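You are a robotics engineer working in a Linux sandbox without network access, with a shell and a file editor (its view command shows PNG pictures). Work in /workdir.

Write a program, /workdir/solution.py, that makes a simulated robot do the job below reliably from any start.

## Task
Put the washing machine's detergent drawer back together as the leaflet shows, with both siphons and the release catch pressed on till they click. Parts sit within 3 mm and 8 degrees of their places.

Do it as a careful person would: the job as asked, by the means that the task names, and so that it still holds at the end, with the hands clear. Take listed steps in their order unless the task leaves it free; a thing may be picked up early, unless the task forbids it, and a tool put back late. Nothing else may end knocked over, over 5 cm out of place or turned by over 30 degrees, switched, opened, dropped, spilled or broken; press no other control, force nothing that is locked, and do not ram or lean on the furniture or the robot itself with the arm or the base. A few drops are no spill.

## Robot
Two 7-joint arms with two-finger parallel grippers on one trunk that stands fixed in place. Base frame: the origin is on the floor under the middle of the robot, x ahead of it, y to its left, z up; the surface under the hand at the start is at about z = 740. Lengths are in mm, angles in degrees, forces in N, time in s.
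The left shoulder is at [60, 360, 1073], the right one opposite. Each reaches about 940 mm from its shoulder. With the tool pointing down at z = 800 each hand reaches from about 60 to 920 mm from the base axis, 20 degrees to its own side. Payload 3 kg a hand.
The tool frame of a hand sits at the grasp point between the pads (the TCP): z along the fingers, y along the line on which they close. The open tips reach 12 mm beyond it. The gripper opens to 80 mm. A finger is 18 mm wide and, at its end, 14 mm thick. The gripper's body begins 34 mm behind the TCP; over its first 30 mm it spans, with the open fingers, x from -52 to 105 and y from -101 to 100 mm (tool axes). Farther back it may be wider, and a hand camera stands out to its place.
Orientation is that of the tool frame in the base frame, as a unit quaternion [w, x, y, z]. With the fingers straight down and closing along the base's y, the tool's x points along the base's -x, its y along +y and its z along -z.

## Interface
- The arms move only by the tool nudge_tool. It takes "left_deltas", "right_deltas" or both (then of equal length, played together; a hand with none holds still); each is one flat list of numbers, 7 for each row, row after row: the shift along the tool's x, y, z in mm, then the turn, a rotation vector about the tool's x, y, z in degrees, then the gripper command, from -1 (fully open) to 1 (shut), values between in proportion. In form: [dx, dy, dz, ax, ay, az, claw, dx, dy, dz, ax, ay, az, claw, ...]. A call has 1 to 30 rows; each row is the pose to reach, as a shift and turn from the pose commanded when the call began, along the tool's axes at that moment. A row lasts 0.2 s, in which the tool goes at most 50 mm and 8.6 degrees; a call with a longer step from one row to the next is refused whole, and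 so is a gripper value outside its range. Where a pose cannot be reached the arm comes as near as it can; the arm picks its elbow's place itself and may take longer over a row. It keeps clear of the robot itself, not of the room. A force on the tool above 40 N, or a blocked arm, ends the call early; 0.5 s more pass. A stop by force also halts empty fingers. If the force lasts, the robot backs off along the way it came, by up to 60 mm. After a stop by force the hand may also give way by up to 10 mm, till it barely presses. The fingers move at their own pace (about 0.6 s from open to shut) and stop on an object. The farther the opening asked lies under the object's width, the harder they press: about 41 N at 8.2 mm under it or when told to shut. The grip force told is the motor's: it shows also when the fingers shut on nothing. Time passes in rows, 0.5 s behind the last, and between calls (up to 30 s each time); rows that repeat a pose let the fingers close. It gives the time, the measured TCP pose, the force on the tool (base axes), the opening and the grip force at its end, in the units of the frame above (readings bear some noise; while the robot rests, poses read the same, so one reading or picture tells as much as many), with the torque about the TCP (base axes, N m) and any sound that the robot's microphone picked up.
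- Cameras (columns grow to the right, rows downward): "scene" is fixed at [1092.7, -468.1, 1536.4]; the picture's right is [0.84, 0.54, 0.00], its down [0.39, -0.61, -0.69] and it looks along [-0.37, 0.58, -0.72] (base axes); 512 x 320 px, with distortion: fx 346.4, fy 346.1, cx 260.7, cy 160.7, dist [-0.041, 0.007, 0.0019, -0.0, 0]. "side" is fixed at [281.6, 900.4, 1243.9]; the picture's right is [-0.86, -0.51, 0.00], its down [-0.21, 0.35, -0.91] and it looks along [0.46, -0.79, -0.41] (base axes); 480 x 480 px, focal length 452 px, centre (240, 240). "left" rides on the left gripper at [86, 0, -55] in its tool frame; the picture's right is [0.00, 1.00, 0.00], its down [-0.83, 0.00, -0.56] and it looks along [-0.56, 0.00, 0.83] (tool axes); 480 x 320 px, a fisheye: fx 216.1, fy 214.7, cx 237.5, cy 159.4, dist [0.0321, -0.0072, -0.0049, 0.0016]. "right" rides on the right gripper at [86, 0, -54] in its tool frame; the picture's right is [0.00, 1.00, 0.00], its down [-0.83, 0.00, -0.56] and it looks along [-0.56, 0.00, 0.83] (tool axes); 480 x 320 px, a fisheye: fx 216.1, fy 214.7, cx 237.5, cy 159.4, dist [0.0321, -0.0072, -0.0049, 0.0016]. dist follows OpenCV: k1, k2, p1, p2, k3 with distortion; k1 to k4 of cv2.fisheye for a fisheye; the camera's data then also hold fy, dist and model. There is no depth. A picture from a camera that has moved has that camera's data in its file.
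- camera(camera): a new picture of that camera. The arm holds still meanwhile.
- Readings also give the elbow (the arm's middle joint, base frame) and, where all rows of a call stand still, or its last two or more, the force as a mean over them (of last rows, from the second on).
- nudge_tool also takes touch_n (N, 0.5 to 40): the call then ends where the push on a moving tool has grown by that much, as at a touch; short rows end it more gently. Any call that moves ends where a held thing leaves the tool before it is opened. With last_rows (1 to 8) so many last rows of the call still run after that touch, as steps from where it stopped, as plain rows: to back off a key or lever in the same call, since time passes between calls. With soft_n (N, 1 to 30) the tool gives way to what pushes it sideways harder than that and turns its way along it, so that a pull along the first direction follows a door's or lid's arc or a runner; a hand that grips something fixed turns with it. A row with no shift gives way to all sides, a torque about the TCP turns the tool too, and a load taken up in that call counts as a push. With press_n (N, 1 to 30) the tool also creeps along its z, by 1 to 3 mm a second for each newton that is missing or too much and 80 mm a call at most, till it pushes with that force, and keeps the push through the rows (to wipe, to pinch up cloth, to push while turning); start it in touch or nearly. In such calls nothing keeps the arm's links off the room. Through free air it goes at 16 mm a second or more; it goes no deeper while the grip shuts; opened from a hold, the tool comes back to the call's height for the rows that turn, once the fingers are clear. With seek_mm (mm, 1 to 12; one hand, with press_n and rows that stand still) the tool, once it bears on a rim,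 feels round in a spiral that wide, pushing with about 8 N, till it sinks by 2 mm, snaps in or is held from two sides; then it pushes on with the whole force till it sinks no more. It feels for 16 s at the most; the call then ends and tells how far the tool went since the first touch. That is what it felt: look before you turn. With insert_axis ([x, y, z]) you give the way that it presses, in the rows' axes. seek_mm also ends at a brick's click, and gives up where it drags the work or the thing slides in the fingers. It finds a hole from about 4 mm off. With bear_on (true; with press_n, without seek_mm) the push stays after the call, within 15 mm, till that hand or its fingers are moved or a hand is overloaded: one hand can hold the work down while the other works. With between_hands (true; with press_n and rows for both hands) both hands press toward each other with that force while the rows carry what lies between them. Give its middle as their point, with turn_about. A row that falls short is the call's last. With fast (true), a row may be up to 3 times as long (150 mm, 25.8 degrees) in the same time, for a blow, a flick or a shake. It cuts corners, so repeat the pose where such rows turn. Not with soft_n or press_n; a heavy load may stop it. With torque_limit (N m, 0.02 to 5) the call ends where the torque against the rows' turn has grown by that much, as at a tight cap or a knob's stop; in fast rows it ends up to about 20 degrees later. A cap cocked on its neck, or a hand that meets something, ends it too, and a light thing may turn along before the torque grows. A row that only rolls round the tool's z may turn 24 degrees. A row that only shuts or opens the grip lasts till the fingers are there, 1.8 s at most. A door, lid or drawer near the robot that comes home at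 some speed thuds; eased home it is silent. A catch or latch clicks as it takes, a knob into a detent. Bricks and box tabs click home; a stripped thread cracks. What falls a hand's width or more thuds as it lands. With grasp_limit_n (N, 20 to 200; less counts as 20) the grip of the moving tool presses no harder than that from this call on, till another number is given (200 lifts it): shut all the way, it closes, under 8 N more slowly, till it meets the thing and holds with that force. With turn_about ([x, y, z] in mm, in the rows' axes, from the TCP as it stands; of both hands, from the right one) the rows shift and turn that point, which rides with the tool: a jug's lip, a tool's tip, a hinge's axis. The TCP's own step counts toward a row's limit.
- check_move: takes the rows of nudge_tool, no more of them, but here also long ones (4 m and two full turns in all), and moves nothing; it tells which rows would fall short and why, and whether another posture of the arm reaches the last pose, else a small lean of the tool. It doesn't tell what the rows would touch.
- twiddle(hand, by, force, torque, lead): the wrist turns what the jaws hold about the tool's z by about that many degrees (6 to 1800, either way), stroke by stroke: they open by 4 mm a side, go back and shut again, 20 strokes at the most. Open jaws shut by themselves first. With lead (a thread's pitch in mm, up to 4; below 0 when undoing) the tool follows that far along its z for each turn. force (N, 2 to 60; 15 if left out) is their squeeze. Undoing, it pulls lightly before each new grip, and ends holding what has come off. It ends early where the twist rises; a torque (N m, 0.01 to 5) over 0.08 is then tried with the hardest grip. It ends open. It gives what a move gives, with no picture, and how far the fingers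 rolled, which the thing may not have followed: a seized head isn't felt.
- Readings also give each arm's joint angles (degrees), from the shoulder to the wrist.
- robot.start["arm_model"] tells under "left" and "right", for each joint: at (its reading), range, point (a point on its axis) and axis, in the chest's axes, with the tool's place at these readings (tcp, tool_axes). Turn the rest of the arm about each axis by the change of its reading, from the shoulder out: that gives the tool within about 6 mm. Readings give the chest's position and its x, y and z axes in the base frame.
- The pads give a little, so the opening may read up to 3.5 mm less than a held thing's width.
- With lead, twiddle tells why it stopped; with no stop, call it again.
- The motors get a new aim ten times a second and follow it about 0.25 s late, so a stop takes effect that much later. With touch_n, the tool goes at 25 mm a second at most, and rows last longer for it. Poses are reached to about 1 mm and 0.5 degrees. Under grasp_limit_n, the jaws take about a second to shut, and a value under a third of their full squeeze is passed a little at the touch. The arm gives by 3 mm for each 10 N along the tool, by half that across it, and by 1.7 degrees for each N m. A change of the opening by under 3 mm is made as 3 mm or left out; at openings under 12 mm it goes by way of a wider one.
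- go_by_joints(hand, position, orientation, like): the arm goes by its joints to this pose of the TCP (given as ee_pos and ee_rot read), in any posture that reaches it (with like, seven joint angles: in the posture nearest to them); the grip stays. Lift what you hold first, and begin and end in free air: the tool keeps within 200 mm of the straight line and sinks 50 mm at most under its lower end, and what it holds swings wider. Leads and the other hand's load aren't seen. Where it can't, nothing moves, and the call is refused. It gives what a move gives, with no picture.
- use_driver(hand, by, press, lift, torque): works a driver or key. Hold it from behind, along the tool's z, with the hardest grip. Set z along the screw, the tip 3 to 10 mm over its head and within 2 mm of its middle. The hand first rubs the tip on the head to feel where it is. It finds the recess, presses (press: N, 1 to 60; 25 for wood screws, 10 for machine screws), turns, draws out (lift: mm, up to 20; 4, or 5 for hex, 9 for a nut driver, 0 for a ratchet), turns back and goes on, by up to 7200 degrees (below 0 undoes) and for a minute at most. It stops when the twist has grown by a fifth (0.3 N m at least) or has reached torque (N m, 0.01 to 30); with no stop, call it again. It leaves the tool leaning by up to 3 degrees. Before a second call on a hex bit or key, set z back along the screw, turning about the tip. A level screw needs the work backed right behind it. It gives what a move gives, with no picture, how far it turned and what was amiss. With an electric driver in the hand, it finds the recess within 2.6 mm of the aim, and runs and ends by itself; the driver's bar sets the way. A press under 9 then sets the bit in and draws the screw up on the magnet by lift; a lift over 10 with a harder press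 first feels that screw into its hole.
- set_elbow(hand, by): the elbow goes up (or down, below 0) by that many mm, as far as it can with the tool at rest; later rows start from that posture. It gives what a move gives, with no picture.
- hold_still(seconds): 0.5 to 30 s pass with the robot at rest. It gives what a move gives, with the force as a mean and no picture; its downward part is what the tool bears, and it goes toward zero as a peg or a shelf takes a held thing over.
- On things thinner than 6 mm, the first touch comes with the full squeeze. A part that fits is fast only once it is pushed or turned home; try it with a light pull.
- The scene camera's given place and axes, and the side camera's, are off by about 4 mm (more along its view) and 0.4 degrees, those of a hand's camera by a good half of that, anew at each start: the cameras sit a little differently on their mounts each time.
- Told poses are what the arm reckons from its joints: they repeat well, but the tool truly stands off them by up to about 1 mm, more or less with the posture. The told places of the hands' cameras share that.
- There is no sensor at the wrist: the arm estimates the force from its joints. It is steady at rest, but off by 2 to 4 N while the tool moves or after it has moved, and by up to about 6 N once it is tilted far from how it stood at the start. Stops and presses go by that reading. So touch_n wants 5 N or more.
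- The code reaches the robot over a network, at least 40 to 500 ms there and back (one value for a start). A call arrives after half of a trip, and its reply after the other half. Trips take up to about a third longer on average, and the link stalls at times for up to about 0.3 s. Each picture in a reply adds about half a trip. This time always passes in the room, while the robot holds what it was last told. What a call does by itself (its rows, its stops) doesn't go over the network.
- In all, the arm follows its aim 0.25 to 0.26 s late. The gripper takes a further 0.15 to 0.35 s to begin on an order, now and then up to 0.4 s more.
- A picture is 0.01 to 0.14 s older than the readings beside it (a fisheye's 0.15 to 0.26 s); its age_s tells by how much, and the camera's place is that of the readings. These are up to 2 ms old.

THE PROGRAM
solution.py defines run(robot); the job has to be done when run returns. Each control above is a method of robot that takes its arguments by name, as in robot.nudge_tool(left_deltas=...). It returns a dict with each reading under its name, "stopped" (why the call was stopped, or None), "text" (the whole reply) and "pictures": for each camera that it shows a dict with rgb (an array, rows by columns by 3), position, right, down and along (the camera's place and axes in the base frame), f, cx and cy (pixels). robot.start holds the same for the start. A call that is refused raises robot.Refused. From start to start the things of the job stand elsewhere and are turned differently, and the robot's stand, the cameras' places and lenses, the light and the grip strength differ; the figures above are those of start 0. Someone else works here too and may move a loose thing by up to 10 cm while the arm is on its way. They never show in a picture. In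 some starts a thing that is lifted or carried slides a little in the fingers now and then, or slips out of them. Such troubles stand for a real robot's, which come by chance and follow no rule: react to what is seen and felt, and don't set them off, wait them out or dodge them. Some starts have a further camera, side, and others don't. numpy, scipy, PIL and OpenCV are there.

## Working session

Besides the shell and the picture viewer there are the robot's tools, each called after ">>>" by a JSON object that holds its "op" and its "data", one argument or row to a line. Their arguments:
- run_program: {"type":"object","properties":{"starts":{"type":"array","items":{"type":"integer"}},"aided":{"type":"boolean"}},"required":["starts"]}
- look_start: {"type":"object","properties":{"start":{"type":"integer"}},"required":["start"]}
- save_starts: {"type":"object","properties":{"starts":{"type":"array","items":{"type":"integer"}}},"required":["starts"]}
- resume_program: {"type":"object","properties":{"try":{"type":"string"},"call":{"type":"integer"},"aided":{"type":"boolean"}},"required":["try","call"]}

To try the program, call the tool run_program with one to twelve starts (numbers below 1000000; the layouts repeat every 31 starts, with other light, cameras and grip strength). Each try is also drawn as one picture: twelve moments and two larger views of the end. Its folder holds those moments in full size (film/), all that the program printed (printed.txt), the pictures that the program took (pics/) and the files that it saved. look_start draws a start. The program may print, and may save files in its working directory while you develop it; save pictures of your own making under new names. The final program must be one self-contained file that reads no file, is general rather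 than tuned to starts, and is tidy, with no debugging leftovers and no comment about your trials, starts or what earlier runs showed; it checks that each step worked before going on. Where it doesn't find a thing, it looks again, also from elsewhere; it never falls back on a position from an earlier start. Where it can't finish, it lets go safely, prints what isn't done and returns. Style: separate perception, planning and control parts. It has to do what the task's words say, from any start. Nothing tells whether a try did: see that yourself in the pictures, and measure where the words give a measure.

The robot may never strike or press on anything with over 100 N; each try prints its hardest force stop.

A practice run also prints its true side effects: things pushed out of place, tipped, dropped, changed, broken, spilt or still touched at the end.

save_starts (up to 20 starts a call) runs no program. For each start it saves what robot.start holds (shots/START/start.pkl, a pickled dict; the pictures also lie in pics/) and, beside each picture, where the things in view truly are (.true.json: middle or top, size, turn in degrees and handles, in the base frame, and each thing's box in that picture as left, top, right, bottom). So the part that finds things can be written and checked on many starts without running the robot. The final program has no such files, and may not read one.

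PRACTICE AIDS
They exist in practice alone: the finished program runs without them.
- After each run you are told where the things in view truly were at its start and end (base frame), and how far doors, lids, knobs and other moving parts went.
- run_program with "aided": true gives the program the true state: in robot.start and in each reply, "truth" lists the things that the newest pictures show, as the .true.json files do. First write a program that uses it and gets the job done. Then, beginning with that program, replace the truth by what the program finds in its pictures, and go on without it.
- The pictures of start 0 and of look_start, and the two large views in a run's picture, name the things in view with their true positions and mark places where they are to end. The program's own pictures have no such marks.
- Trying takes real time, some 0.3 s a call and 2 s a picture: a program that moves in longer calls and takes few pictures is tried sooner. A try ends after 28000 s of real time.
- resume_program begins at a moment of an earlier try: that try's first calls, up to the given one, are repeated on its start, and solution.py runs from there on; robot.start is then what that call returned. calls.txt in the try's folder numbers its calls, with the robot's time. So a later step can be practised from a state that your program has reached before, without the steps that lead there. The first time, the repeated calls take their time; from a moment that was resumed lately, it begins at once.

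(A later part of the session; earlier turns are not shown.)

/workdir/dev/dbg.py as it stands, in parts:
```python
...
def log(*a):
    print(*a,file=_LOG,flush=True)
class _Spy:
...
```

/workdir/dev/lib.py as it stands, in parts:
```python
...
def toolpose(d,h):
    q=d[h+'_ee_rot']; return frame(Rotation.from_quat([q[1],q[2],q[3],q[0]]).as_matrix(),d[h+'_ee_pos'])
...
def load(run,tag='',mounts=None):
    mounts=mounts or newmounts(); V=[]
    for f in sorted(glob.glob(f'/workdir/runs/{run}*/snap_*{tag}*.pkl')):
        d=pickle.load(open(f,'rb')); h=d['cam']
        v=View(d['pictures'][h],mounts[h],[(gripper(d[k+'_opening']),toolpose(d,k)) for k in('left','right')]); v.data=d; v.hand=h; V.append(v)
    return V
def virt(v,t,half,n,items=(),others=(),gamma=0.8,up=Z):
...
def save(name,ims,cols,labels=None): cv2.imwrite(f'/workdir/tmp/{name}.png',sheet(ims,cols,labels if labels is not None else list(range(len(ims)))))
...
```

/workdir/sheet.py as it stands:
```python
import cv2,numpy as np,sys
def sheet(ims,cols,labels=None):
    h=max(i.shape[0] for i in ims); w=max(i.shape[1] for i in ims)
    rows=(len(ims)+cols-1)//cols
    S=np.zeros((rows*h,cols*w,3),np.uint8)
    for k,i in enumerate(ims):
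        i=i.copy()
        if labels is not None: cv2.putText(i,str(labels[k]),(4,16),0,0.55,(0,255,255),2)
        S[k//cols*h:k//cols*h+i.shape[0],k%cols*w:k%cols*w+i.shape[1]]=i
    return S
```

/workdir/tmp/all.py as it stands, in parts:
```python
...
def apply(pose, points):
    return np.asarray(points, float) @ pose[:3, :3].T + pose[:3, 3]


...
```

```bash
cd /workdir && grep -v snap runs/009_start19/log.txt | cut -c1-330 | sed 's/array//g'; echo; grep -v snap runs/009_start27/log.txt | cut -c1-250 | sed 's/array//g' | grep -A100 '^catch' | grep -v nudge
```

```text
  [1] t=1.2 nudge r n=3  [617.6, -305.9, 1002.0] F [-0.1, 0.1, 0.1] o 80.0 q [4, 6, 2, 121, 0, 52, 6]
want [-16.25 -22.95  -0.8  145.83  -0.38  57.11 -16.79] [ True]
  [2] t=2.9 go_by r n=0 {'position': [450.0, -480.0, 1050.0], 'orientation': [6.123233995736766e-17, 0.0, 1.0, 0.0], 'like': [-16.24933105153327, -22.946553629005624, -0.8032979385472909, 145.82695658691034, -0.3769626146965982, 57.11493997784056, -16.786512458461196]} [449.7, -480.4, 1050.0] F [0.3, -2.1, -0.4] o 80.0 q [-16, -
  [3] t=5.3 nudge l n=9  [559.3, 420.6, 999.6] F [1.2, -1.4, -1.8] o 80.0 q [-1, -2, -6, 133, 0, 50, -7]
  [5] t=7.7 nudge l n=7  [740.4, 380.4, 1000.1] F [-1.0, -0.9, -0.6] o 80.0 q [1, 27, -4, 92, 2, 62, -3]
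  [7] t=10.4 nudge l n=9  [740.6, 129.8, 999.9] F [0.2, -0.7, -0.6] o 80.0 q [17, 34, 2, 80, -1, 66, 19]
  [9] t=12.7 nudge l n=7  [559.9, 130.1, 1000.7] F [-0.2, -1.1, -1.8] o 80.0 q [21, 5, 4, 123, 0, 52, 25]
  [11] t=14.2 nudge l n=3  [559.9, 130.0, 1000.5] F [-0.1, -1.0, -1.8] o 80.0 q [21, 5, 4, 123, 0, 52, 25]
want [-16.27 -22.94  -0.8  145.82  -0.38  57.13 -16.82] [ True]
  [12] t=16.8 go_by l n=0 {'position': [450.0, 480.0, 1050.0], 'orientation': [6.123233995736766e-17, 0.0, 1.0, 0.0], 'like': [-16.271489239581538, -22.939315661056348, -0.8044761123210119, 145.81851873896625, -0.3776959446753563, 57.127230181062075, -16.815255726842352]} [450.4, 479.9, 1050.0] F [-1.7, -1.3, 0.4] o 80.0 q [-15,
  [13] t=18.7 nudge r n=6  [560.2, -419.9, 999.6] F [-0.5, -3.0, -1.4] o 80.0 q [-11, -2, 4, 133, 0, 50, -7]
  [15] t=20.9 nudge r n=7  [740.2, -380.7, 1000.2] F [0.5, -1.8, -1.8] o 80.0 q [-7, 27, 6, 92, -3, 62, 0]
  [17] t=23.6 nudge r n=9  [741.4, -129.9, 1000.0] F [-1.2, -3.6, -2.2] o 80.0 q [11, 35, 10, 79, -6, 66, 22]
  [19] t=25.9 nudge r n=7  [559.8, -130.5, 999.6] F [0.5, -0.4, -0.5] o 80.0 q [12, 5, 13, 123, -2, 52, 26]
  [21] t=27.3 nudge r n=3  [560.0, -130.5, 999.7] F [0.6, -0.4, -0.5] o 80.0 q [12, 5, 13, 123, -2, 52, 26]
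want [-16.25 -22.95  -0.8  145.83  -0.38  57.11 -16.79] [ True]
  [22] t=29.2 go_by r n=0 {'position': [450.0, -480.0, 1050.0], 'orientation': [6.123233995736766e-17, 0.0, 1.0, 0.0], 'like': [-16.24933105153327, -22.946553629005624, -0.8032979385472909, 145.82695658691034, -0.3769626146965982, 57.11493997784056, -16.786512458461196]} [449.8, -480.1, 1050.2] F [-0.8, -1.1, -3.1] o 80.0 q [-15
want [ 28.91  25.05   1.27 114.26  -0.82  40.7   30.66] [ True]
  [23] t=32.2 go_by l n=0 {'position': [587.0911534819268, 54.04188906600158, 880.0], 'orientation': [6.123233995736766e-17, 0.0, 1.0, 0.0], 'like': [28.908247093107494, 25.05341101651361, 1.2651699960040963, 114.26273588067704, -0.8175061296365966, 40.69999045554448, 30.664205211801054]} [587.1, 54.5, 879.7] F [-0.2, -1.5, -0.4
want [ 52.41  29.44 -23.35 110.27  16.45  43.52 111.  ] [False]
  [25] t=36.0 go_by l n=0 {'position': [598.827635258596, 44.193811535879505, 880.0], 'orientation': [-3.9359389436709925e-17, 0.766044443118978, -0.6427876096865394, -4.690669376351366e-17], 'like': [52.412255035279586, 29.440302007979422, -23.354627580621333, 110.2684082213406, 16.44648134782398, 43.52027443324155, 111.0]} [59
want [ 52.41  29.44 -23.35 110.27  16.45  43.52 111.  ] [False]
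  [27] t=37.1 go_by l n=0 {'position': [598.827635258596, 44.193811535879505, 880.0], 'orientation': [-3.9359389436709925e-17, 0.766044443118978, -0.6427876096865394, -4.690669376351366e-17], 'like': [52.412255035279586, 29.440302007979422, -23.354627580621333, 110.2684082213406, 16.44648134782398, 43.52027443324155, 111.0]} [59
  [29] t=38.9 nudge l n=5  [598.4, 44.6, 999.8] F [-1.3, -1.3, -1.3] o 80.0 q [69, 22, -43, 106, 18, 58, 119]
want [-16.27 -22.94  -0.8  145.82  -0.38  57.13 -16.82] [ True]
  [30] t=43.0 go_by l n=0 {'position': [450.0, 480.0, 1050.0], 'orientation': [6.123233995736766e-17, 0.0, 1.0, 0.0], 'like': [-16.271489239581538, -22.939315661056348, -0.8044761123210119, 145.81851873896625, -0.3776959446753563, 57.127230181062075, -16.815255726842352]} [450.4, 480.0, 1050.3] F [0.5, -1.5, 0.3] o 80.0 q [-15, 
want [36.89 34.06  1.42 98.97 -1.09 46.98 38.82] [ True]
  [31] t=45.6 go_by r n=0 {'position': [587.0911534819268, 54.04188906600158, 880.0], 'orientation': [6.123233995736766e-17, 0.0, 1.0, 0.0], 'like': [36.89441195940758, 34.062630671916594, 1.4234794397242088, 98.97113260826772, -1.0931736519749435, 46.976541996670946, 38.818532142876904]} [586.8, 54.7, 879.8] F [0.5, -0.4, 0.0] 
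want [ 35.68  34.59   1.37  98.06  -1.06  47.36 -62.48] [ True]
  [33] t=49.0 go_by r n=0 {'position': [598.827635258596, 44.193811535879505, 880.0], 'orientation': [-3.9359389436709925e-17, 0.766044443118978, -0.6427876096865394, -4.690669376351366e-17], 'like': [35.684947217428984, 34.59000350065601, 1.3654864621022758, 98.0582885156454, -1.0564054415442687, 47.3610656090311, -62.476284235
want [ 35.68  34.59   1.37  98.06  -1.06  47.36 -62.48] [ True]
  [35] t=50.1 go_by r n=0 {'position': [598.827635258596, 44.193811535879505, 880.0], 'orientation': [-3.9359389436709925e-17, 0.766044443118978, -0.6427876096865394, -4.690669376351366e-17], 'like': [35.684947217428984, 34.59000350065601, 1.3654864621022758, 98.0582885156454, -1.0564054415442687, 47.3610656090311, -62.476284235
  [37] t=52.0 nudge r n=5  [598.2, 43.7, 1000.2] F [-0.6, -1.4, -1.8] o 80.0 q [33, 25, 5, 94, -2, 61, -62]
want [-16.25 -22.95  -0.8  145.83  -0.38  57.11 -16.79] [ True]
  [38] t=55.0 go_by r n=0 {'position': [450.0, -480.0, 1050.0], 'orientation': [6.123233995736766e-17, 0.0, 1.0, 0.0], 'like': [-16.24933105153327, -22.946553629005624, -0.8032979385472909, 145.82695658691034, -0.3769626146965982, 57.11493997784056, -16.786512458461196]} [450.7, -479.5, 1050.1] F [-0.2, -1.3, -2.4] o 80.0 q [-16
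shell [-0.97 -0.06 -0.02  0.02 -0.11  0.42] 0.6849176104857215 [([2.1 , 1.78, 1.45, 0.01, 0.04, 0.15]), ([ 0.06, -0.42, -4.61, -0.19, -0.26, -0.35])] [([0.42, 0.14, 0.12, 0.  , 0.04, 0.01]), ([-0.17, -0.04,  0.02, -0.  , -0.02, -0.  ]), ([-0.17, -0.03, -0.08, -0.  , -0.02,  0.  ]), ([-0.37, -0.53,  
  [39] t=57.9 nudge r n=3  [450.0, -480.2, 1050.1] F [-0.3, -1.2, -2.0] o 46.0 q [-16, -23, -2, 146, -1, 57, -17]
  [40] t=59.2 nudge r n=3  [450.0, -480.2, 1050.1] F [-0.4, -1.2, -2.1] o 46.0 q [-16, -23, -2, 146, -1, 57, -17]
want [ -4.17  31.03  -0.17 100.76   0.11  48.21  21.61] [ True]
  [41] t=61.7 go_by r n=0 {'position': [721.0, -410.0, 900.0], 'orientation': [-5.966295905121188e-17, 0.2249510543438649, 0.9743700647852354, 1.3774279433351828e-17], 'like': [-4.170281471958911, 31.027774537096267, -0.1664897702045818, 100.75684099979672, 0.11226671218939886, 48.212371156651784, 21.611233636407142]} [720.8, -4
  [42] t=63.4 nudge r n=5  [721.3, -409.9, 813.6] F [-1.4, -0.9, -2.6] o 46.0 q [-4, 40, -1, 100, 0, 40, 21]
  [44] t=66.2 hold_ r n=0 {'seconds': 2} [721.3, -410.0, 813.6] F [-1.3, -0.9, -2.7] o 46.0 q [-4, 40, -1, 100, 0, 40, 21]
catch [ 0.58 -1.01 -0.02  0.    0.02 -0.35] 0.7505708116362377
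  [46] t=68.1 nudge r n=5  [721.1, -408.8, 782.8] F [0.5, -1.3, -3.6] o 46.0 q [-4, 43, -1, 100, 1, 37, 22]
  [47] t=68.9 nudge r n=1  [721.1, -408.9, 782.8] F [0.6, -1.3, -3.6] o 46.0 q [-4, 43, -1, 100, 1, 37, 22]
   err [ 0.19 -0.06 -0.18] [-0.05 -0.21 -0.11]
  [48] t=69.8 nudge r n=1  [720.3, -409.3, 783.2] F [0.3, -2.1, -3.3] o 46.0 q [-4, 43, 0, 100, 1, 37, 21]
   err [-0.61 -0.46  0.22] [-0.28  0.32 -0.11]
  [49] t=70.6 nudge r n=1  [721.3, -409.3, 783.2] F [-0.4, -2.5, -3.1] o 46.0 q [-3, 43, -1, 99, 1, 37, 22]
   err [ 0.39 -0.46  0.22] [0.36 0.05 0.58]
  [50] t=71.5 nudge r n=1  [720.9, -408.1, 782.9] F [0.1, -1.9, -2.9] o 46.0 q [-4, 43, -1, 100, 1, 37, 22]
   err [-0.01  0.74 -0.08] [-0.05 -0.21  0.  ]
  [51] t=72.3 nudge r n=1  [721.1, -408.2, 783.0] F [0.1, -1.8, -2.9] o 46.0 q [-4, 43, -1, 100, 1, 37, 22]
   err [-0.31  0.14  0.02] [-0.05 -0.21  0.  ]
  [52] t=73.2 nudge r n=1  [721.2, -408.3, 782.9] F [0.3, -1.5, -3.1] o 46.0 q [-4, 44, -1, 99, 1, 38, 21]
   err [-0.21  0.04 -0.08] [ 0.24  0.55 -0.58]
  [53] t=74.0 nudge r n=1  [721.4, -409.1, 783.0] F [0.0, -2.2, -2.9] o 46.0 q [-4, 43, -1, 100, 1, 37, 22]
   err [-0.01 -0.76  0.02] [-0.05 -0.21 -0.11]
  [54] t=74.9 nudge r n=1  [721.8, -407.6, 782.9] F [-0.1, -2.0, -2.6] o 46.0 q [-3, 43, -1, 99, 1, 37, 22]
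   err [ 0.39  0.74 -0.08] [-0.17 -0.18  0.47]
  [55] t=75.7 nudge r n=1  [720.9, -409.7, 782.9] F [-0.7, -1.5, -2.4] o 46.0 q [-4, 43, 0, 99, 1, 37, 21]
   err [-0.01 -0.36 -0.08] [-0.28  0.32  0.  ]
  [56] t=76.6 nudge r n=1  [721.0, -409.7, 783.0] F [-1.0, -0.6, -2.2] o 46.0 q [-3, 43, -1, 99, 1, 37, 22]
   err [ 0.09 -0.36  0.02] [ 0.36  0.05 -0.11]
  [57] t=77.4 nudge r n=1  [720.7, -409.7, 782.8] F [-0.2, -0.8, -2.5] o 46.0 q [-4, 43, -1, 100, 1, 37, 21]
   err [-0.21 -0.36 -0.18] [-0.05 -0.21 -0.11]
  [58] t=78.3 nudge r n=1  [721.1, -408.3, 783.1] F [-1.1, -0.6, -2.4] o 46.0 q [-4, 43, -1, 100, 1, 37, 22]
   err [0.19 1.04 0.12] [-0.05 -0.21 -0.11]
  [59] t=79.1 nudge r n=1  [720.7, -409.7, 782.1] F [-0.2, -1.3, -2.0] o 46.0 q [-3, 44, -1, 99, 1, 37, 22]
   err [ 0.29 -0.86  0.12] [0.05 0.24 0.33]
  [60] t=80.0 nudge r n=1  [719.9, -408.3, 782.3] F [0.0, -1.7, -2.1] o 46.0 q [-3, 43, -1, 100, 1, 37, 22]
   err [-0.51  0.54  0.32] [ 0.05  0.24 -0.14]
  [61] t=80.8 nudge r n=1  [720.9, -409.3, 782.4] F [0.5, -1.2, -1.5] o 46.0 q [-4, 44, -1, 99, 1, 37, 22]
   err [ 0.49 -0.46  0.42] [ 0.05  0.24 -0.14]
  [62] t=81.7 nudge r n=1  [720.1, -408.3, 781.2] F [-0.5, -2.2, -2.5] o 46.0 q [-3, 43, -1, 100, 1, 36, 22]
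   err [-0.31  0.54 -0.78] [-0.25 -0.51  0.33]
  [63] t=83.3 nudge r n=5  [721.2, -409.1, 763.5] F [-1.5, -3.1, -0.5] o 46.0 q [-4, 46, -1, 98, 1, 36, 21]
  [64] t=85.0 nudge r n=3  [721.2, -409.0, 763.6] F [-1.6, -2.9, -0.4] o 25.0 q [-4, 46, -1, 98, 1, 36, 21]
  [66] t=87.2 nudge r n=7  [721.0, -408.7, 950.3] F [-2.3, -0.8, -1.1] o 25.0 q [-3, 27, -1, 99, 1, 54, 22]
  [67] t=90.5 nudge r n=13  [559.8, -59.5, 1078.6] F [0.4, -1.1, -1.2] o 25.0 q [17, 6, 15, 110, -2, 64, 32]
  [68] t=93.0 nudge r n=9  [560.1, -60.3, 1101.1] F [-0.4, -2.4, -1.5] o 25.0 q [11, -1, 11, 123, 55, 54, -11]
  [69] t=97.2 nudge l n=18  [559.0, 40.1, 1084.4] F [-2.7, 0.2, 0.3] o 80.0 q [37, 6, -21, 127, 94, 73, -132]
  [71] t=99.9 nudge r n=9  [559.5, -60.0, 1099.9] F [-2.5, -2.5, -2.6] o 25.0 q [10, 0, 9, 125, 73, 59, -70]
  [72] t=101.1 nudge l n=3  [559.7, 41.0, 1084.1] F [-2.8, 0.0, 0.1] o 80.0 q [36, 6, -21, 127, 94, 73, -132]
  [74] t=105.6 nudge l n=18  [449.0, 479.4, 1050.2] F [-0.8, -0.8, -0.5] o 80.0 q [-14, -23, -3, 146, -1, 57, -16]
  [75] t=108.7 nudge r n=12  [560.1, -59.4, 999.8] F [1.0, -0.1, -1.1] o 25.0 q [20, 10, 12, 116, -3, 53, 32]
  [76] t=109.9 nudge r n=3  [560.1, -59.4, 999.9] F [0.9, -0.2, -1.0] o 25.0 q [20, 10, 12, 116, -3, 53, 32]
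want [  42.39   24.17    1.85  112.15   -1.12   43.68 -125.65] [ True]
  [77] t=114.5 go_by r n=0 {'position': [503.20433291742364, 69.98263378524882, 900.0], 'orientation': [-6.609215666211501e-06, 0.9965873112746685, -0.08254518019960634, 0.0001555263954822926], 'like': [42.38967520687622, 24.165516655237948, 1.8495468851019283, 112.15371762005371, -1.1172452406072941, 43.681958196002064, -125.64
  [78] t=116.2 nudge r n=5  [503.2, 70.4, 811.4] F [0.0, -0.7, -2.2] o 25.0 q [41, 34, 3, 112, -3, 35, -125]
  [79] t=117.6 nudge l n=4  [448.9, 479.3, 999.7] F [-0.4, -1.2, -0.4] o 80.0 q [-14, -19, -3, 150, -1, 49, -16]
  [80] t=121.0 nudge l n=14  [476.5, 260.7, 961.1] F [-1.1, -2.1, -1.0] o 80.0 q [21, -12, -12, 152, 30, 38, -97]
  [82] t=122.9 nudge l n=5  [486.4, 218.4, 889.4] F [-1.9, 0.4, -0.5] o 80.0 q [27, 2, -13, 148, 63, 35, -125]
fit [ 0.    0.08  0.56 -0.03 -0.74  0.  ] [0.43 0.33 0.36 0.43 0.53 0.45] 0.5455898935704918 [ 0.63  0.36  0.2   0.12  0.15 -0.05] [0.4  0.34 0.31 0.09 0.08 0.08] 0.5704071368161782 [([-0.39,  0.16, -0.  , -0.03, -0.01,  0.01]), ([ 0.09, -0.13,  0.41,  0.05,  0.01, -0.  ])]
  [86] t=124.5 nudge r n=1  [502.3, 69.8, 807.7] F [0.9, -1.6, -1.0] o 25.0 q [42, 34, 2, 112, -4, 33, -123]
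   err [-0.1  -0.25 -0.59] [0.07 0.25 0.13]
  [87] t=125.4 nudge r n=1  [502.4, 70.1, 808.1] F [0.8, -1.4, -0.9] o 25.0 q [42, 34, 2, 112, -4, 33, -123]
   err [-0.    0.05 -0.19] [0.07 0.25 0.13]
  [88] t=126.2 nudge r n=1  [502.6, 70.3, 809.5] F [-0.1, -0.9, -1.1] o 25.0 q [42, 34, 2, 112, -4, 34, -123]
   err [0.2  0.25 1.21] [-0.18 -0.08  0.13]
fit [-0.38  0.25  0.33  0.04 -0.74 -0.06] [0.43 0.34 0.37 0.43 0.53 0.45] 0.5251758807760692 [ 0.38  0.19  0.    0.05 -0.05 -0.09] [0.4  0.34 0.31 0.09 0.08 0.08] 0.5705912007893161 [([-0.47,  0.11, -0.26,  0.  , -0.01, -0.  ]), ([-0.07, -0.17,  0.28,  0.03, -0.02,  0.  ])]
  [91] t=127.7 nudge r n=1  [502.3, 70.0, 805.8] F [-0.9, -1.7, -0.6] o 25.0 q [42, 34, 2, 112, -4, 33, -123]
   err [-0.19 -0.31 -0.91] [ 0.16 -0.56 -0.01]
  [92] t=128.7 nudge r n=1  [503.2, 70.5, 807.0] F [-0.5, -2.0, -1.2] o 25.0 q [44, 34, 0, 112, -3, 32, -123]
   err [0.71 0.19 0.29] [ 0.13  0.48 -0.01]
  [93] t=129.5 nudge r n=1  [501.7, 70.7, 807.0] F [-0.6, -1.9, -0.9] o 25.0 q [44, 34, 0, 112, -3, 33, -124]
   err [-0.79  0.39  0.29] [-0.04 -0.2  -0.02]
  [96] t=131.2 nudge r n=3  [502.4, 69.8, 804.6] F [-0.2, -1.6, -0.6] o 25.0 q [44, 34, 0, 112, -3, 33, -124]
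depth 0 [-0.09 -0.51 -0.11] [-0.2 -1.6 -0.6] 0
  [97] t=132.4 nudge r n=3  [503.3, 70.5, 802.6] F [0.1, -1.7, -1.3] o 25.0 q [44, 35, 0, 112, -3, 33, -124]
depth -2 [ 0.81  0.19 -2.11] [ 0.1 -1.7 -1.3] 0
  [98] t=133.7 nudge r n=3  [502.5, 70.4, 801.0] F [0.4, -1.4, -1.0] o 25.0 q [44, 35, 0, 112, -3, 32, -123]
depth -4 [ 0.01  0.09 -3.71] [ 0.4 -1.4 -1. ] 0
  [99] t=134.9 nudge r n=3  [502.4, 70.2, 798.5] F [0.0, -0.4, -0.7] o 25.0 q [44, 35, 0, 112, -3, 32, -124]
depth -6 [-0.09 -0.11 -6.21] [ 0.  -0.4 -0.7] 0
  [100] t=136.2 nudge r n=3  [502.5, 70.2, 796.1] F [-0.1, -0.4, -0.8] o 25.0 q [44, 36, 0, 112, -3, 32, -124]
depth -8 [ 0.01 -0.11 -8.61] [-0.1 -0.4 -0.8] 0
  [101] t=137.2 nudge r n=2  [502.2, 70.2, 795.0] F [1.1, -1.7, -1.5] o 25.0 q [44, 36, 0, 112, -4, 31, -123]
depth -10 [-0.29 -0.11 -9.71] [ 1.1 -1.7 -1.5] 0
  [102] t=138.5 nudge r n=3  [502.4, 70.4, 793.5] F [1.0, -1.9, 0.3] o 25.0 q [44, 36, 1, 112, -3, 32, -124]
depth -12 [ -0.09   0.09 -11.21] [ 1.  -1.9  0.3] 0
  [103] t=139.8 nudge r n=3  [502.6, 70.5, 793.2] F [0.1, -3.3, 4.7] o 25.0 q [44, 36, 1, 112, -3, 32, -124]
depth -14 [  0.11   0.19 -11.51] [ 0.1 -3.3  4.7] 0
  [104] t=141.5 nudge r n=4  [503.0, 70.9, 792.9] F [-1.4, -4.7, 12.1] o 25.0 q [44, 36, 1, 112, -3, 31, -124]
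depth -16 [  0.51   0.59 -11.81] [-1.4 -4.7 12.1] 0
depth -18 [  0.61   0.29 -12.61] [-1.9 -7.6 24.3] 0
  [106] t=145.0 nudge r n=6  [503.1, 72.0, 792.1] F [-0.2, -1.8, 1.0] o 25.2 q [43, 36, 1, 111, -3, 32, -123] stops so far: 1, the hardest at 44 N stopped in row 6 (right hand): the force on the tool passed its limit at 44 N (the readings are from after the stop); the commanded pose is now the measured one
depth -20 [  0.61   1.69 -12.61] [-0.2 -1.8  1. ] 0
  [109] t=147.1 nudge r n=3  [504.1, 71.6, 792.2] F [-0.7, -1.7, 2.4] o 45.8 q [44, 36, 1, 112, -4, 31, -123] stops so far: 1, the hardest at 44 N
  [111] t=148.7 nudge r n=4  [504.0, 71.4, 859.7] F [-0.4, -1.7, -3.1] o 46.0 q [43, 28, 2, 113, -4, 38, -123] stops so far: 1, the hardest at 44 N

catch [ 0.69 -0.09 -0.01 -0.   -0.    0.16] 0.6030232846558419
   err [0.42 0.91 0.41] [-0.22 -0.29  0.17]
   err [-0.28 -1.19 -0.89] [ 0.29  0.14 -0.41]
   err [0.02 0.41 0.71] [ 0.03 -0.26  0.17]
   err [0.02 0.41 0.71] [-0.04 -0.11  0.17]
   err [-0.28 -0.69 -0.49] [-0.1   0.4   0.17]
   err [ 0.42  0.31 -0.19] [-0.04 -0.11 -0.41]
   err [-0.08 -0.49 -0.19] [-0.04 -0.11  0.17]
   err [-0.38  0.51 -0.29] [ 0.03 -0.26  0.17]
   err [-0.18  0.21 -0.09] [ 0.01  0.36 -0.41]
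   err [ 1.12 -0.29  1.11] [-0.04 -0.11  0.06]
   err [-1.08 -0.19 -0.79] [-0.04 -0.11  0.06]
   err [ 0.72 -0.19  0.61] [-0.04 -0.11  0.06]
   err [-0.28  0.31 -0.79] [0.37 0.35 0.07]
   err [-0.18  0.11  0.61] [-0.18 -0.18 -0.18]
   err [ 0.02 -0.49 -0.49] [ 0.08  0.21 -0.18]
   err [ 0.22 -0.39  0.01] [0.08 0.21 0.39]
want [  38.82   15.58    1.87  125.62   -0.64   39.28 -128.68] [ True]
  [77] t=130.3 go_by r n=0 {'position': [480.8525222410742, 2.237360543670105, 900.0], 'orientation': [0.002323775381102839, 0.9960439056132165, -0.08876524047119337, -0.003445321877442276], 'like': [38.82240744924336, 15.575160702741243, 1.870484348
fit [-1.04 -0.08  2.8  -0.06  0.39  0.08] [0.44 0.33 0.36 0.43 0.77 0.46] 0.512362534945584 [ 0.22  0.33  0.32  0.11  0.14 -0.05] [0.4  0.34 0.31 0.09 0.08 0.08] 0.5645806278909831 [([ 0.43, -0.18, -0.34, -0.03,  0.  ,  0.02]), ([-0.18, -0.
   err [ 0.08 -0.63  0.09] [ 0.07  0.07 -0.17]
   err [-0.02  0.97 -0.01] [ 0.07  0.07 -0.17]
   err [ 0.08 -0.53 -0.01] [0.08 0.07 0.28]
fit [ 0.76  0.09  0.11 -0.13 -1.21  0.08] [0.42 0.33 0.36 0.43 0.5  0.45] 0.5325724907808592 [-0.07 -0.24  0.14  0.03  0.01 -0.  ] [0.4  0.34 0.31 0.09 0.08 0.08] 0.5561100377244738 [([ 0.41,  0.01, -0.34, -0.01,  0.01,  0.02]), ([-0.05, -0
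   err [-0.29 -0.01 -0.44] [-0.15  0.02 -0.09]
   err [-0.29  0.29  0.16] [-0.15  0.02 -0.09]
   err [-0.29  0.29  0.06] [-0.15  0.02 -0.09]
depth 0 [ 0.61 -0.51 -0.14] [-0.9  2.   1.5] 0
depth -2 [ 0.11  0.19 -2.04] [-0.3  0.1  2.1] 0
depth -4 [ 0.51  0.19 -4.34] [-0.4  2.   1. ] 0
depth -6 [-0.79  0.09 -5.84] [-0.5  1.7  2. ] 0
depth -8 [ 0.21  0.09 -8.34] [-1.4  1.2  1.1] 0
depth -10 [-0.29 -0.51 -9.74] [-0.3  1.   1.3] 0
depth -12 [  0.41   0.59 -10.84] [-2.  -0.7  4. ] 0
depth -14 [  0.61   0.59 -11.14] [-2.1  0.6 10.5] 0
depth -16 [  0.31   0.29 -12.04] [-3.7 -1.9 19.8] 0
depth -18 [  0.41   0.39 -12.04] [-7.3 -5.3 32. ] 0
```

```bash
cd /workdir && cat > dev/t6.py <<'E'
exec(open('/workdir/dev/lib.py').read())
V=load('009_start19'); print(len(V),[ (v.hand,v.data['call']) for v in V[14:]])
ims=[]
for k in (17,18): v=V[k]; ims.append(virt(v,apply(toolpose(v.data,'right'),(0,0,15)),(45,35),480,gamma=0.6))
for k in (21,22,25,26,27,28,29,30,31):
    if k<len(V): v=V[k]; ims.append(virt(v,(504,71,785),(50,39),480,gamma=0.8))
save('a',ims,3)
E
python dev/t6.py
```

```text
32 [('right', 43), ('right', 45), ('right', 65), ('left', 70), ('left', 73), ('left', 81), ('left', 83), ('right', 84), ('left', 85), ('right', 89), ('left', 90), ('right', 94), ('left', 95), ('right', 107), ('left', 108), ('left', 110), ('right', 112), ('left', 113)]
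```

View /workdir/tmp/a.png

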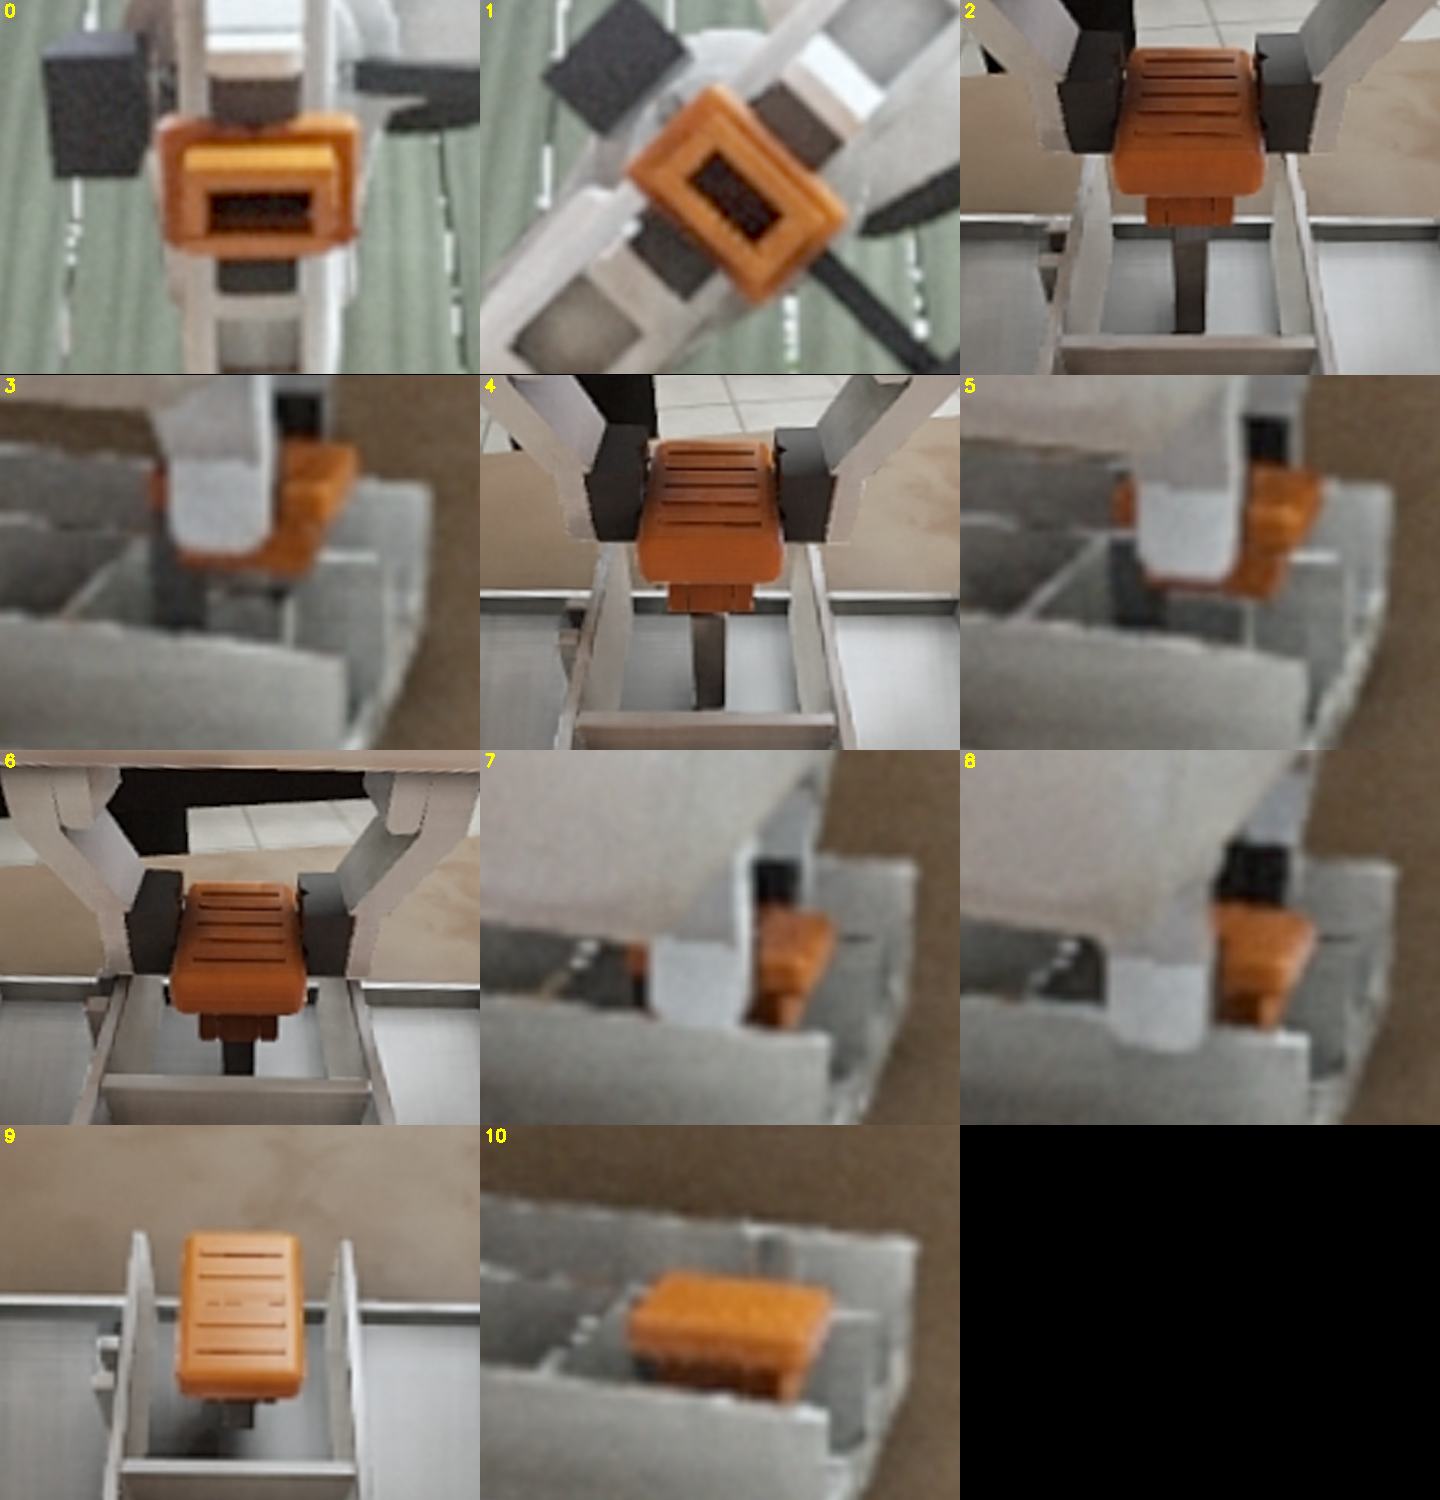

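```bash
cd /workdir && cat > dev/e4.py <<'E'
def run(robot):
    robot=_Spy(robot)
    h='right'; N=lambda rows,**k: robot.nudge_tool(right_deltas=[float(v) for r in rows for v in r],**k)
    r=N([[0,0,0,0,0,0,1]]*2); z=r['right_ee_pos'][2]; log(r['text']); log(list(r.keys()))
    d=z-12-795
    r=N([[0,0,d*k/4,0,0,0,1] for k in (1,2,3,4,4)])
    for k in range(24):
        r=N([[0,0,1,0,0,0,1]])
        if r['right_contact_force'][2]>30 or r['stopped']: break
    log(r['text'])
    r=N([[0,0,-15*k,0,0,0,1] for k in (1,2,3,4,4)])
    robot.camera(camera='right'); robot.camera(camera='left')
    for k in range(8): r=N([[0,0,2,0,0,0,1]])
    for k in range(8): r=N([[0,0,-2,0,0,0,1]]*3)
    for k in range(6): r=N([[0.3,0,0,0,0,0,1]])
    for k in range(6): r=N([[0,0.3,0,0,0,0,1]])
    for k in range(4): r=N([[0,0,0,0,0,0,1]])
    for k in range(4): r=N([[0,0,0.3*j,0,0,0,1] for j in range(1,11)])
E
cat src/[0-9]*.py dev/dbg.py dev/e4.py | sed 's/"F",rep/"R",np.round(Rotation.from_quat(np.roll(rep[h+"_ee_rot"],-1)).as_euler("xyz",degrees=True),2),"F",rep/' > solution.py
```

```text
(no output)
```

>>> {"op": "resume_program", "data": {
  "try": "009_start19",
  "call": 113,
  "aided": true
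}}

```text
start 19: the program ran to its end; ended at 213 s after 61 calls; force stops 1, the hardest at 44 N; side effects: none; picture: runs/010_start19/film.png
truly, at the start (base frame, mm): detergent drawer shell middle [603.0, 53.0, 760.0], turned 170.0 degrees; liquid gate middle [710.0, -209.0, 774.0], turned -83.0 degrees; fluff sieve middle [718.0, -279.0, 774.0], turned -83.0 degrees; tab basket middle [803.0, -65.0, 767.0], turned -157.0 degrees; siphon cover middle [866.0, 378.0, 750.0], turned -6.0 degrees; front panel middle [553.0, 480.0, 773.0], turned 77.0 degrees; blue siphon middle [804.0, 236.0, 749.0], turned -80.0 degrees; green siphon middle [641.0, -74.0, 749.0], turned 147.0 degrees; release catch middle [721.0, -410.0, 751.0], turned 154.0 degrees; slotted block middle [714.0, -244.0, 750.0], turned -83.0 degrees
truly, at the end (base frame, mm): detergent drawer shell middle [603.0, 56.0, 760.0], turned 170.0 degrees; liquid gate middle [710.0, -209.0, 774.0], turned -83.0 degrees; fluff sieve middle [718.0, -279.0, 774.0], turned -83.0 degrees; tab basket middle [803.0, -65.0, 767.0], turned -157.0 degrees; siphon cover middle [866.0, 378.0, 750.0], turned -6.0 degrees; front panel middle [553.0, 480.0, 773.0], turned 77.0 degrees; blue siphon middle [804.0, 236.0, 749.0], turned -80.0 degrees; green siphon middle [641.0, -74.0, 749.0], turned 147.0 degrees; release catch middle [505.0, 73.0, 779.0], turned -10.0 degrees; slotted block middle [714.0, -244.0, 750.0], turned -83.0 degrees
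```

```bash
cd /workdir && grep -v snap runs/010_start19/log.txt | sed 's/stops so far: 1, the hardest at 44 N//' | cut -c1-200
```

```text
  [1] t=150.8 nudge r n=2  [503.9, 71.6, 859.7] F [-0.1, -1.7, -3.2] o 0.0 q [43, 28, 2, 113, -4, 38, -123] 
t: 150.8
left_ee_pos: [486.2, 218.9, 889.6]
left_ee_rot: [0.205, 0.638, 0.719, -0.184]
left_contact_force: [-1.1, 0.0, 0.2]
left_mean force: [-1.09, 0.11, 0.13]
left_moment: [0.07, -0.2, 0.07]
left_opening: 80.0
left_grasp_force: 0.2
left_joint angles: [26.7, 2.5, -13.4, 148.1, 63.0, 34.7, -124.6]
left_elbow: [151.9, 334.9, 1385.1]
right_ee_pos: [503.9, 71.6, 859.7]
right_ee_rot: [0.001, 0.996, -0.085, 0.017]
right_contact_force: [-0.1, -1.7, -3.2]
right_mean force: [-0.34, -1.76, -3.24]
right_moment: [0.11, 0.12, -0.11]
right_opening: 0.0
right_grasp_force: 31.2
right_joint angles: [42.8, 28.3, 1.7, 113.0, -4.1, 37.7, -122.8]
right_elbow: [221.2, -206.9, 1311.9]
right joints allow a turn about the tool's z of: [280.0, -120.0]
chest position: [-0.0, -0.1, 1073.0]
chest axes: [[1.0, 0.0, 0.0], [0.0, 1.0, 0.0], [0.0, 0.0, 1.0]]

['stopped', 'text', 't', 'left_ee_pos', 'left_ee_rot', 'left_contact_force', 'left_mean force', 'left_moment', 'left_opening', 'left_grasp_force', 'left_joint angles', 'left_elbow', 'right_ee_pos', 'r
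  [2] t=152.5 nudge r n=5  [505.9, 71.0, 806.5] F [-0.5, -1.6, -1.8] o 0.0 q [44, 35, 0, 112, -4, 32, -123] 
  [3] t=153.4 nudge r n=1  [506.0, 71.1, 805.8] F [-1.3, -1.1, -1.4] o 0.0 q [44, 35, 0, 112, -4, 32, -123] 
  [4] t=154.2 nudge r n=1  [505.9, 71.0, 804.5] F [-1.0, -0.7, -1.0] o 0.0 q [44, 35, 0, 112, -4, 32, -123] 
  [5] t=155.1 nudge r n=1  [505.9, 71.1, 803.5] F [-1.2, -0.6, -1.5] o 0.0 q [44, 35, 0, 112, -4, 32, -123] 
  [6] t=155.9 nudge r n=1  [506.1, 70.9, 802.7] F [-1.6, -0.8, -0.2] o 0.0 q [44, 35, 0, 112, -4, 32, -123] 
  [7] t=156.8 nudge r n=1  [506.0, 70.9, 802.7] F [-1.9, -1.1, 1.3] o 0.0 q [44, 35, 0, 112, -4, 32, -123] 
  [8] t=157.6 nudge r n=1  [506.0, 70.9, 802.7] F [-2.3, -1.8, 3.4] o 0.0 q [44, 35, 0, 112, -4, 32, -123] 
  [9] t=158.4 nudge r n=1  [506.2, 71.2, 802.7] F [-2.9, -1.8, 5.6] o 0.0 q [44, 35, 0, 112, -4, 32, -123] 
  [10] t=159.3 nudge r n=1  [506.3, 71.4, 802.7] F [-3.3, -2.5, 7.5] o 0.0 q [44, 35, 0, 112, -4, 32, -123] 
  [11] t=160.2 nudge r n=1  [506.3, 71.4, 802.7] F [-2.3, -1.8, 8.8] o 0.0 q [44, 35, 0, 112, -4, 32, -123] 
  [12] t=161.0 nudge r n=1  [506.3, 71.4, 802.7] F [-2.7, -2.5, 10.5] o 0.0 q [44, 35, 0, 112, -4, 32, -123] 
  [13] t=161.8 nudge r n=1  [506.3, 71.4, 802.7] F [-3.3, -3.2, 12.9] o 0.0 q [44, 35, 0, 112, -4, 32, -123] 
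  [14] t=162.7 nudge r n=1  [506.1, 71.4, 802.7] F [-4.0, -3.8, 14.9] o 0.0 q [44, 35, 1, 112, -4, 32, -123] 
  [15] t=163.5 nudge r n=1  [506.2, 71.4, 802.6] F [-4.7, -4.7, 17.0] o 0.0 q [44, 35, 1, 112, -4, 32, -123] 
  [16] t=164.4 nudge r n=1  [506.2, 71.4, 802.6] F [-5.2, -5.2, 19.0] o 0.0 q [44, 35, 1, 112, -4, 32, -123] 
  [17] t=165.2 nudge r n=1  [506.2, 71.4, 802.6] F [-5.9, -6.3, 21.2] o 0.0 q [44, 35, 1, 112, -4, 32, -123] 
  [18] t=166.1 nudge r n=1  [506.3, 71.5, 802.6] F [-6.2, -6.4, 23.1] o 0.0 q [44, 35, 1, 112, -4, 32, -123] 
  [19] t=166.9 nudge r n=1  [507.0, 72.6, 802.5] F [-5.2, -6.0, 25.0] o 0.0 q [44, 35, 1, 111, -4, 32, -123] 
  [20] t=167.8 nudge r n=1  [507.0, 72.6, 802.5] F [-6.0, -4.9, 26.1] o 0.0 q [43, 35, 1, 111, -4, 32, -123] 
  [21] t=168.6 nudge r n=1  [507.0, 72.6, 802.5] F [-6.8, -5.7, 28.3] o 0.0 q [43, 35, 1, 111, -4, 32, -123] 
  [22] t=169.5 nudge r n=1  [507.1, 72.6, 802.5] F [-7.2, -6.1, 30.4] o 0.0 q [43, 35, 1, 111, -4, 32, -123] 
t: 169.5
left_ee_pos: [485.7, 218.7, 890.0]
left_ee_rot: [0.205, 0.638, 0.719, -0.184]
left_contact_force: [-1.7, -0.6, -0.1]
left_moment: [0.11, -0.24, 0.11]
left_opening: 80.0
left_grasp_force: 0.0
left_joint angles: [26.7, 2.5, -13.4, 148.1, 63.0, 34.7, -124.6]
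left_elbow: [151.9, 334.9, 1385.1]
right_ee_pos: [507.1, 72.6, 802.5]
right_ee_rot: [-0.001, 0.996, -0.085, 0.017]
right_contact_force: [-7.2, -6.1, 30.4]
right_moment: [-0.01, 0.32, 0.1]
right_opening: 0.0
right_grasp_force: 31.1
right_joint angles: [43.3, 35.4, 0.8, 111.4, -3.5, 32.0, -123.3]
right_elbow: [241.0, -187.1, 1283.0]
right joints allow a turn about the tool's z of: [280.0, -120.0]
chest position: [-0.5, -0.2, 1072.9]
chest axes: [[1.0, 0.0, 0.0007], [0.0, 1.0, 0.0002], [-0.0007, -0.0002, 1.0]]

  [23] t=171.1 nudge r n=5  [503.8, 71.3, 846.6] F [0.0, -2.0, 0.1] o 0.0 q [43, 30, 2, 113, -4, 36, -123] 
  [26] t=172.4 nudge r n=1  [504.2, 71.2, 844.1] F [-0.5, -2.1, 0.3] o 0.0 q [43, 30, 2, 113, -4, 36, -123] 
  [27] t=173.2 nudge r n=1  [504.0, 71.0, 842.4] F [0.0, -2.4, 0.0] o 0.0 q [43, 30, 2, 113, -4, 36, -123] 
  [28] t=174.1 nudge r n=1  [504.0, 71.2, 840.1] F [1.0, -2.8, -0.4] o 0.0 q [43, 30, 2, 113, -4, 36, -123] 
  [29] t=174.9 nudge r n=1  [504.2, 71.3, 838.7] F [1.1, -2.2, -1.2] o 0.0 q [43, 31, 2, 113, -4, 36, -123] 
  [30] t=175.8 nudge r n=1  [504.0, 71.2, 836.6] F [0.2, -2.2, -1.7] o 0.0 q [43, 31, 2, 113, -4, 35, -123] 
  [31] t=176.6 nudge r n=1  [504.2, 71.5, 834.6] F [-0.1, -1.7, -1.6] o 0.0 q [43, 31, 2, 113, -4, 35, -123] 
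  [32] t=177.5 nudge r n=1  [504.3, 71.4, 832.6] F [-1.0, -1.7, -2.0] o 0.0 q [43, 31, 2, 113, -4, 35, -123] 
  [33] t=178.3 nudge r n=1  [504.8, 70.5, 830.8] F [-0.9, -2.0, -1.0] o 0.0 q [43, 32, 2, 113, -4, 35, -123] 
  [34] t=179.6 nudge r n=3  [504.5, 70.6, 832.2] F [-0.8, -1.5, -2.4] o 0.0 q [43, 31, 2, 113, -4, 35, -123] 
  [35] t=180.8 nudge r n=3  [504.6, 70.8, 834.3] F [-0.4, -1.6, -0.9] o 0.0 q [43, 31, 2, 113, -4, 35, -123] 
  [36] t=182.1 nudge r n=3  [504.4, 70.9, 836.4] F [-0.1, -1.6, -0.5] o 0.0 q [43, 31, 2, 113, -4, 35, -123] 
  [37] t=183.3 nudge r n=3  [504.4, 70.7, 838.2] F [-0.1, -1.5, -1.0] o 0.0 q [43, 31, 2, 113, -4, 36, -123] 
  [38] t=184.6 nudge r n=3  [504.6, 71.1, 840.7] F [-0.9, -1.6, -0.4] o 0.0 q [43, 30, 2, 113, -4, 36, -123] 
  [39] t=185.8 nudge r n=3  [504.6, 70.9, 842.6] F [-0.8, -1.1, -1.1] o 0.0 q [43, 30, 2, 113, -4, 36, -123] 
  [40] t=187.1 nudge r n=3  [504.4, 71.1, 845.2] F [-0.9, -0.5, -1.4] o 0.0 q [43, 30, 2, 113, -4, 36, -123] 
  [41] t=188.3 nudge r n=3  [504.3, 71.0, 846.0] F [-0.5, -0.6, -1.3] o 0.0 q [43, 30, 2, 113, -4, 36, -123] 
  [42] t=189.2 nudge r n=1  [504.3, 71.0, 846.0] F [-0.8, -0.6, -1.3] o 0.0 q [43, 30, 2, 113, -4, 36, -123] 
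  [43] t=190.0 nudge r n=1  [504.9, 71.3, 846.8] F [-0.7, -1.1, -1.1] o 0.0 q [43, 30, 2, 113, -4, 36, -123] 
  [44] t=190.9 nudge r n=1  [504.8, 71.2, 846.6] F [-0.8, -1.1, -1.0] o 0.0 q [43, 30, 2, 113, -4, 36, -123] 
  [45] t=191.7 nudge r n=1  [504.8, 71.2, 846.6] F [-0.7, -1.2, -1.0] o 0.0 q [43, 30, 2, 113, -4, 36, -123] 
  [46] t=192.6 nudge r n=1  [506.2, 71.1, 846.6] F [-0.6, -1.2, -1.1] o 0.0 q [42, 30, 2, 113, -4, 36, -123] 
  [47] t=193.4 nudge r n=1  [506.1, 71.2, 846.7] F [-0.9, -1.2, -1.0] o 0.0 q [42, 30, 2, 113, -4, 36, -123] 
  [48] t=194.3 nudge r n=1  [506.1, 71.2, 846.7] F [-0.9, -1.2, -1.1] o 0.0 q [42, 30, 2, 113, -4, 36, -123] 
  [49] t=195.1 nudge r n=1  [506.1, 71.2, 846.7] F [-0.9, -1.2, -1.0] o 0.0 q [42, 30, 2, 113, -4, 36, -123] 
  [50] t=195.9 nudge r n=1  [506.0, 69.7, 846.8] F [-1.0, -0.8, -0.8] o 0.0 q [42, 30, 2, 113, -4, 36, -123] 
  [51] t=196.8 nudge r n=1  [506.0, 69.8, 846.7] F [-0.9, -0.8, -0.8] o 0.0 q [42, 30, 2, 113, -4, 36, -123] 
  [52] t=197.6 nudge r n=1  [506.0, 69.8, 846.7] F [-1.1, -0.8, -0.8] o 0.0 q [42, 30, 2, 113, -4, 36, -123] 
  [53] t=198.5 nudge r n=1  [506.0, 69.7, 846.7] F [-1.0, -0.8, -0.7] o 0.0 q [42, 30, 2, 113, -4, 36, -123] 
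  [54] t=199.3 nudge r n=1  [506.0, 69.8, 846.7] F [-1.0, -0.9, -0.7] o 0.0 q [42, 30, 2, 113, -4, 36, -123] 
  [55] t=200.2 nudge r n=1  [506.0, 69.8, 846.7] F [-0.9, -0.9, -0.7] o 0.0 q [42, 30, 2, 113, -4, 36, -123] 
  [56] t=201.0 nudge r n=1  [506.0, 69.8, 846.7] F [-1.0, -0.8, -0.9] o 0.0 q [42, 30, 2, 113, -4, 36, -123] 
  [57] t=201.9 nudge r n=1  [506.0, 69.8, 846.7] F [-1.0, -0.7, -0.9] o 0.0 q [42, 30, 2, 113, -4, 36, -123] 
  [58] t=204.5 nudge r n=10  [505.9, 69.6, 843.4] F [-1.3, -1.5, -0.3] o 0.0 q [42, 30, 2, 113, -4, 36, -123] 
  [59] t=207.2 nudge r n=10  [506.1, 69.6, 840.3] F [-0.9, -1.4, -1.4] o 0.0 q [42, 30, 2, 113, -4, 36, -123] 
  [60] t=209.8 nudge r n=10  [506.0, 69.6, 837.4] F [-0.5, -0.8, -1.0] o 0.0 q [42, 31, 2, 113, -4, 35, -123] 
  [61] t=212.5 nudge r n=10  [506.0, 69.3, 835.3] F [-0.8, -1.6, -0.8] o 0.0 q [42, 31, 2, 113, -5, 35, -123] 
```

```bash
cd /workdir && grep -h "snap" runs/009_start*/log.txt | grep nudge | cut -c1-400; grep -h -A1 -B3 "depth -1[468]" runs/009_start27/log.txt | cut -c1-260 | head -20
```

```text
  [105] t=143.1 nudge r n=5  [503.1, 70.6, 792.1] F [-1.9, -7.6, 24.3] o 25.0 q [43, 36, 1, 112, -3, 32, -124] heard: snap
  [104] t=160.1 nudge r n=5  [481.2, 2.7, 794.4] F [-3.7, -1.9, 19.8] o 25.0 q [38, 29, 2, 125, -4, 26, -126] heard: snap
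  [102] t=156.8 nudge r n=3  [481.3, 3.0, 795.6] F [-2.0, -0.7, 4.0] o 25.0 q [39, 29, 2, 125, -4, 26, -126]
depth -12 [  0.41   0.59 -10.84] [-2.  -0.7  4. ] 0
  [103] t=158.4 nudge r n=4  [481.5, 3.0, 795.3] F [-2.1, 0.6, 10.5] o 25.0 q [38, 29, 2, 125, -3, 26, -127]
depth -14 [  0.61   0.59 -11.14] [-2.1  0.6 10.5] 0
  [104] t=160.1 nudge r n=5  [481.2, 2.7, 794.4] F [-3.7, -1.9, 19.8] o 25.0 q [38, 29, 2, 125, -4, 26, -126] heard: snap
depth -16 [  0.31   0.29 -12.04] [-3.7 -1.9 19.8] 0
  [105] t=161.8 nudge r n=5  [481.3, 2.8, 794.4] F [-7.3, -5.3, 32.0] o 25.0 q [39, 29, 2, 125, -4, 26, -126]
depth -18 [  0.41   0.39 -12.04] [-7.3 -5.3 32. ] 0
  [106] snap 27 right
```

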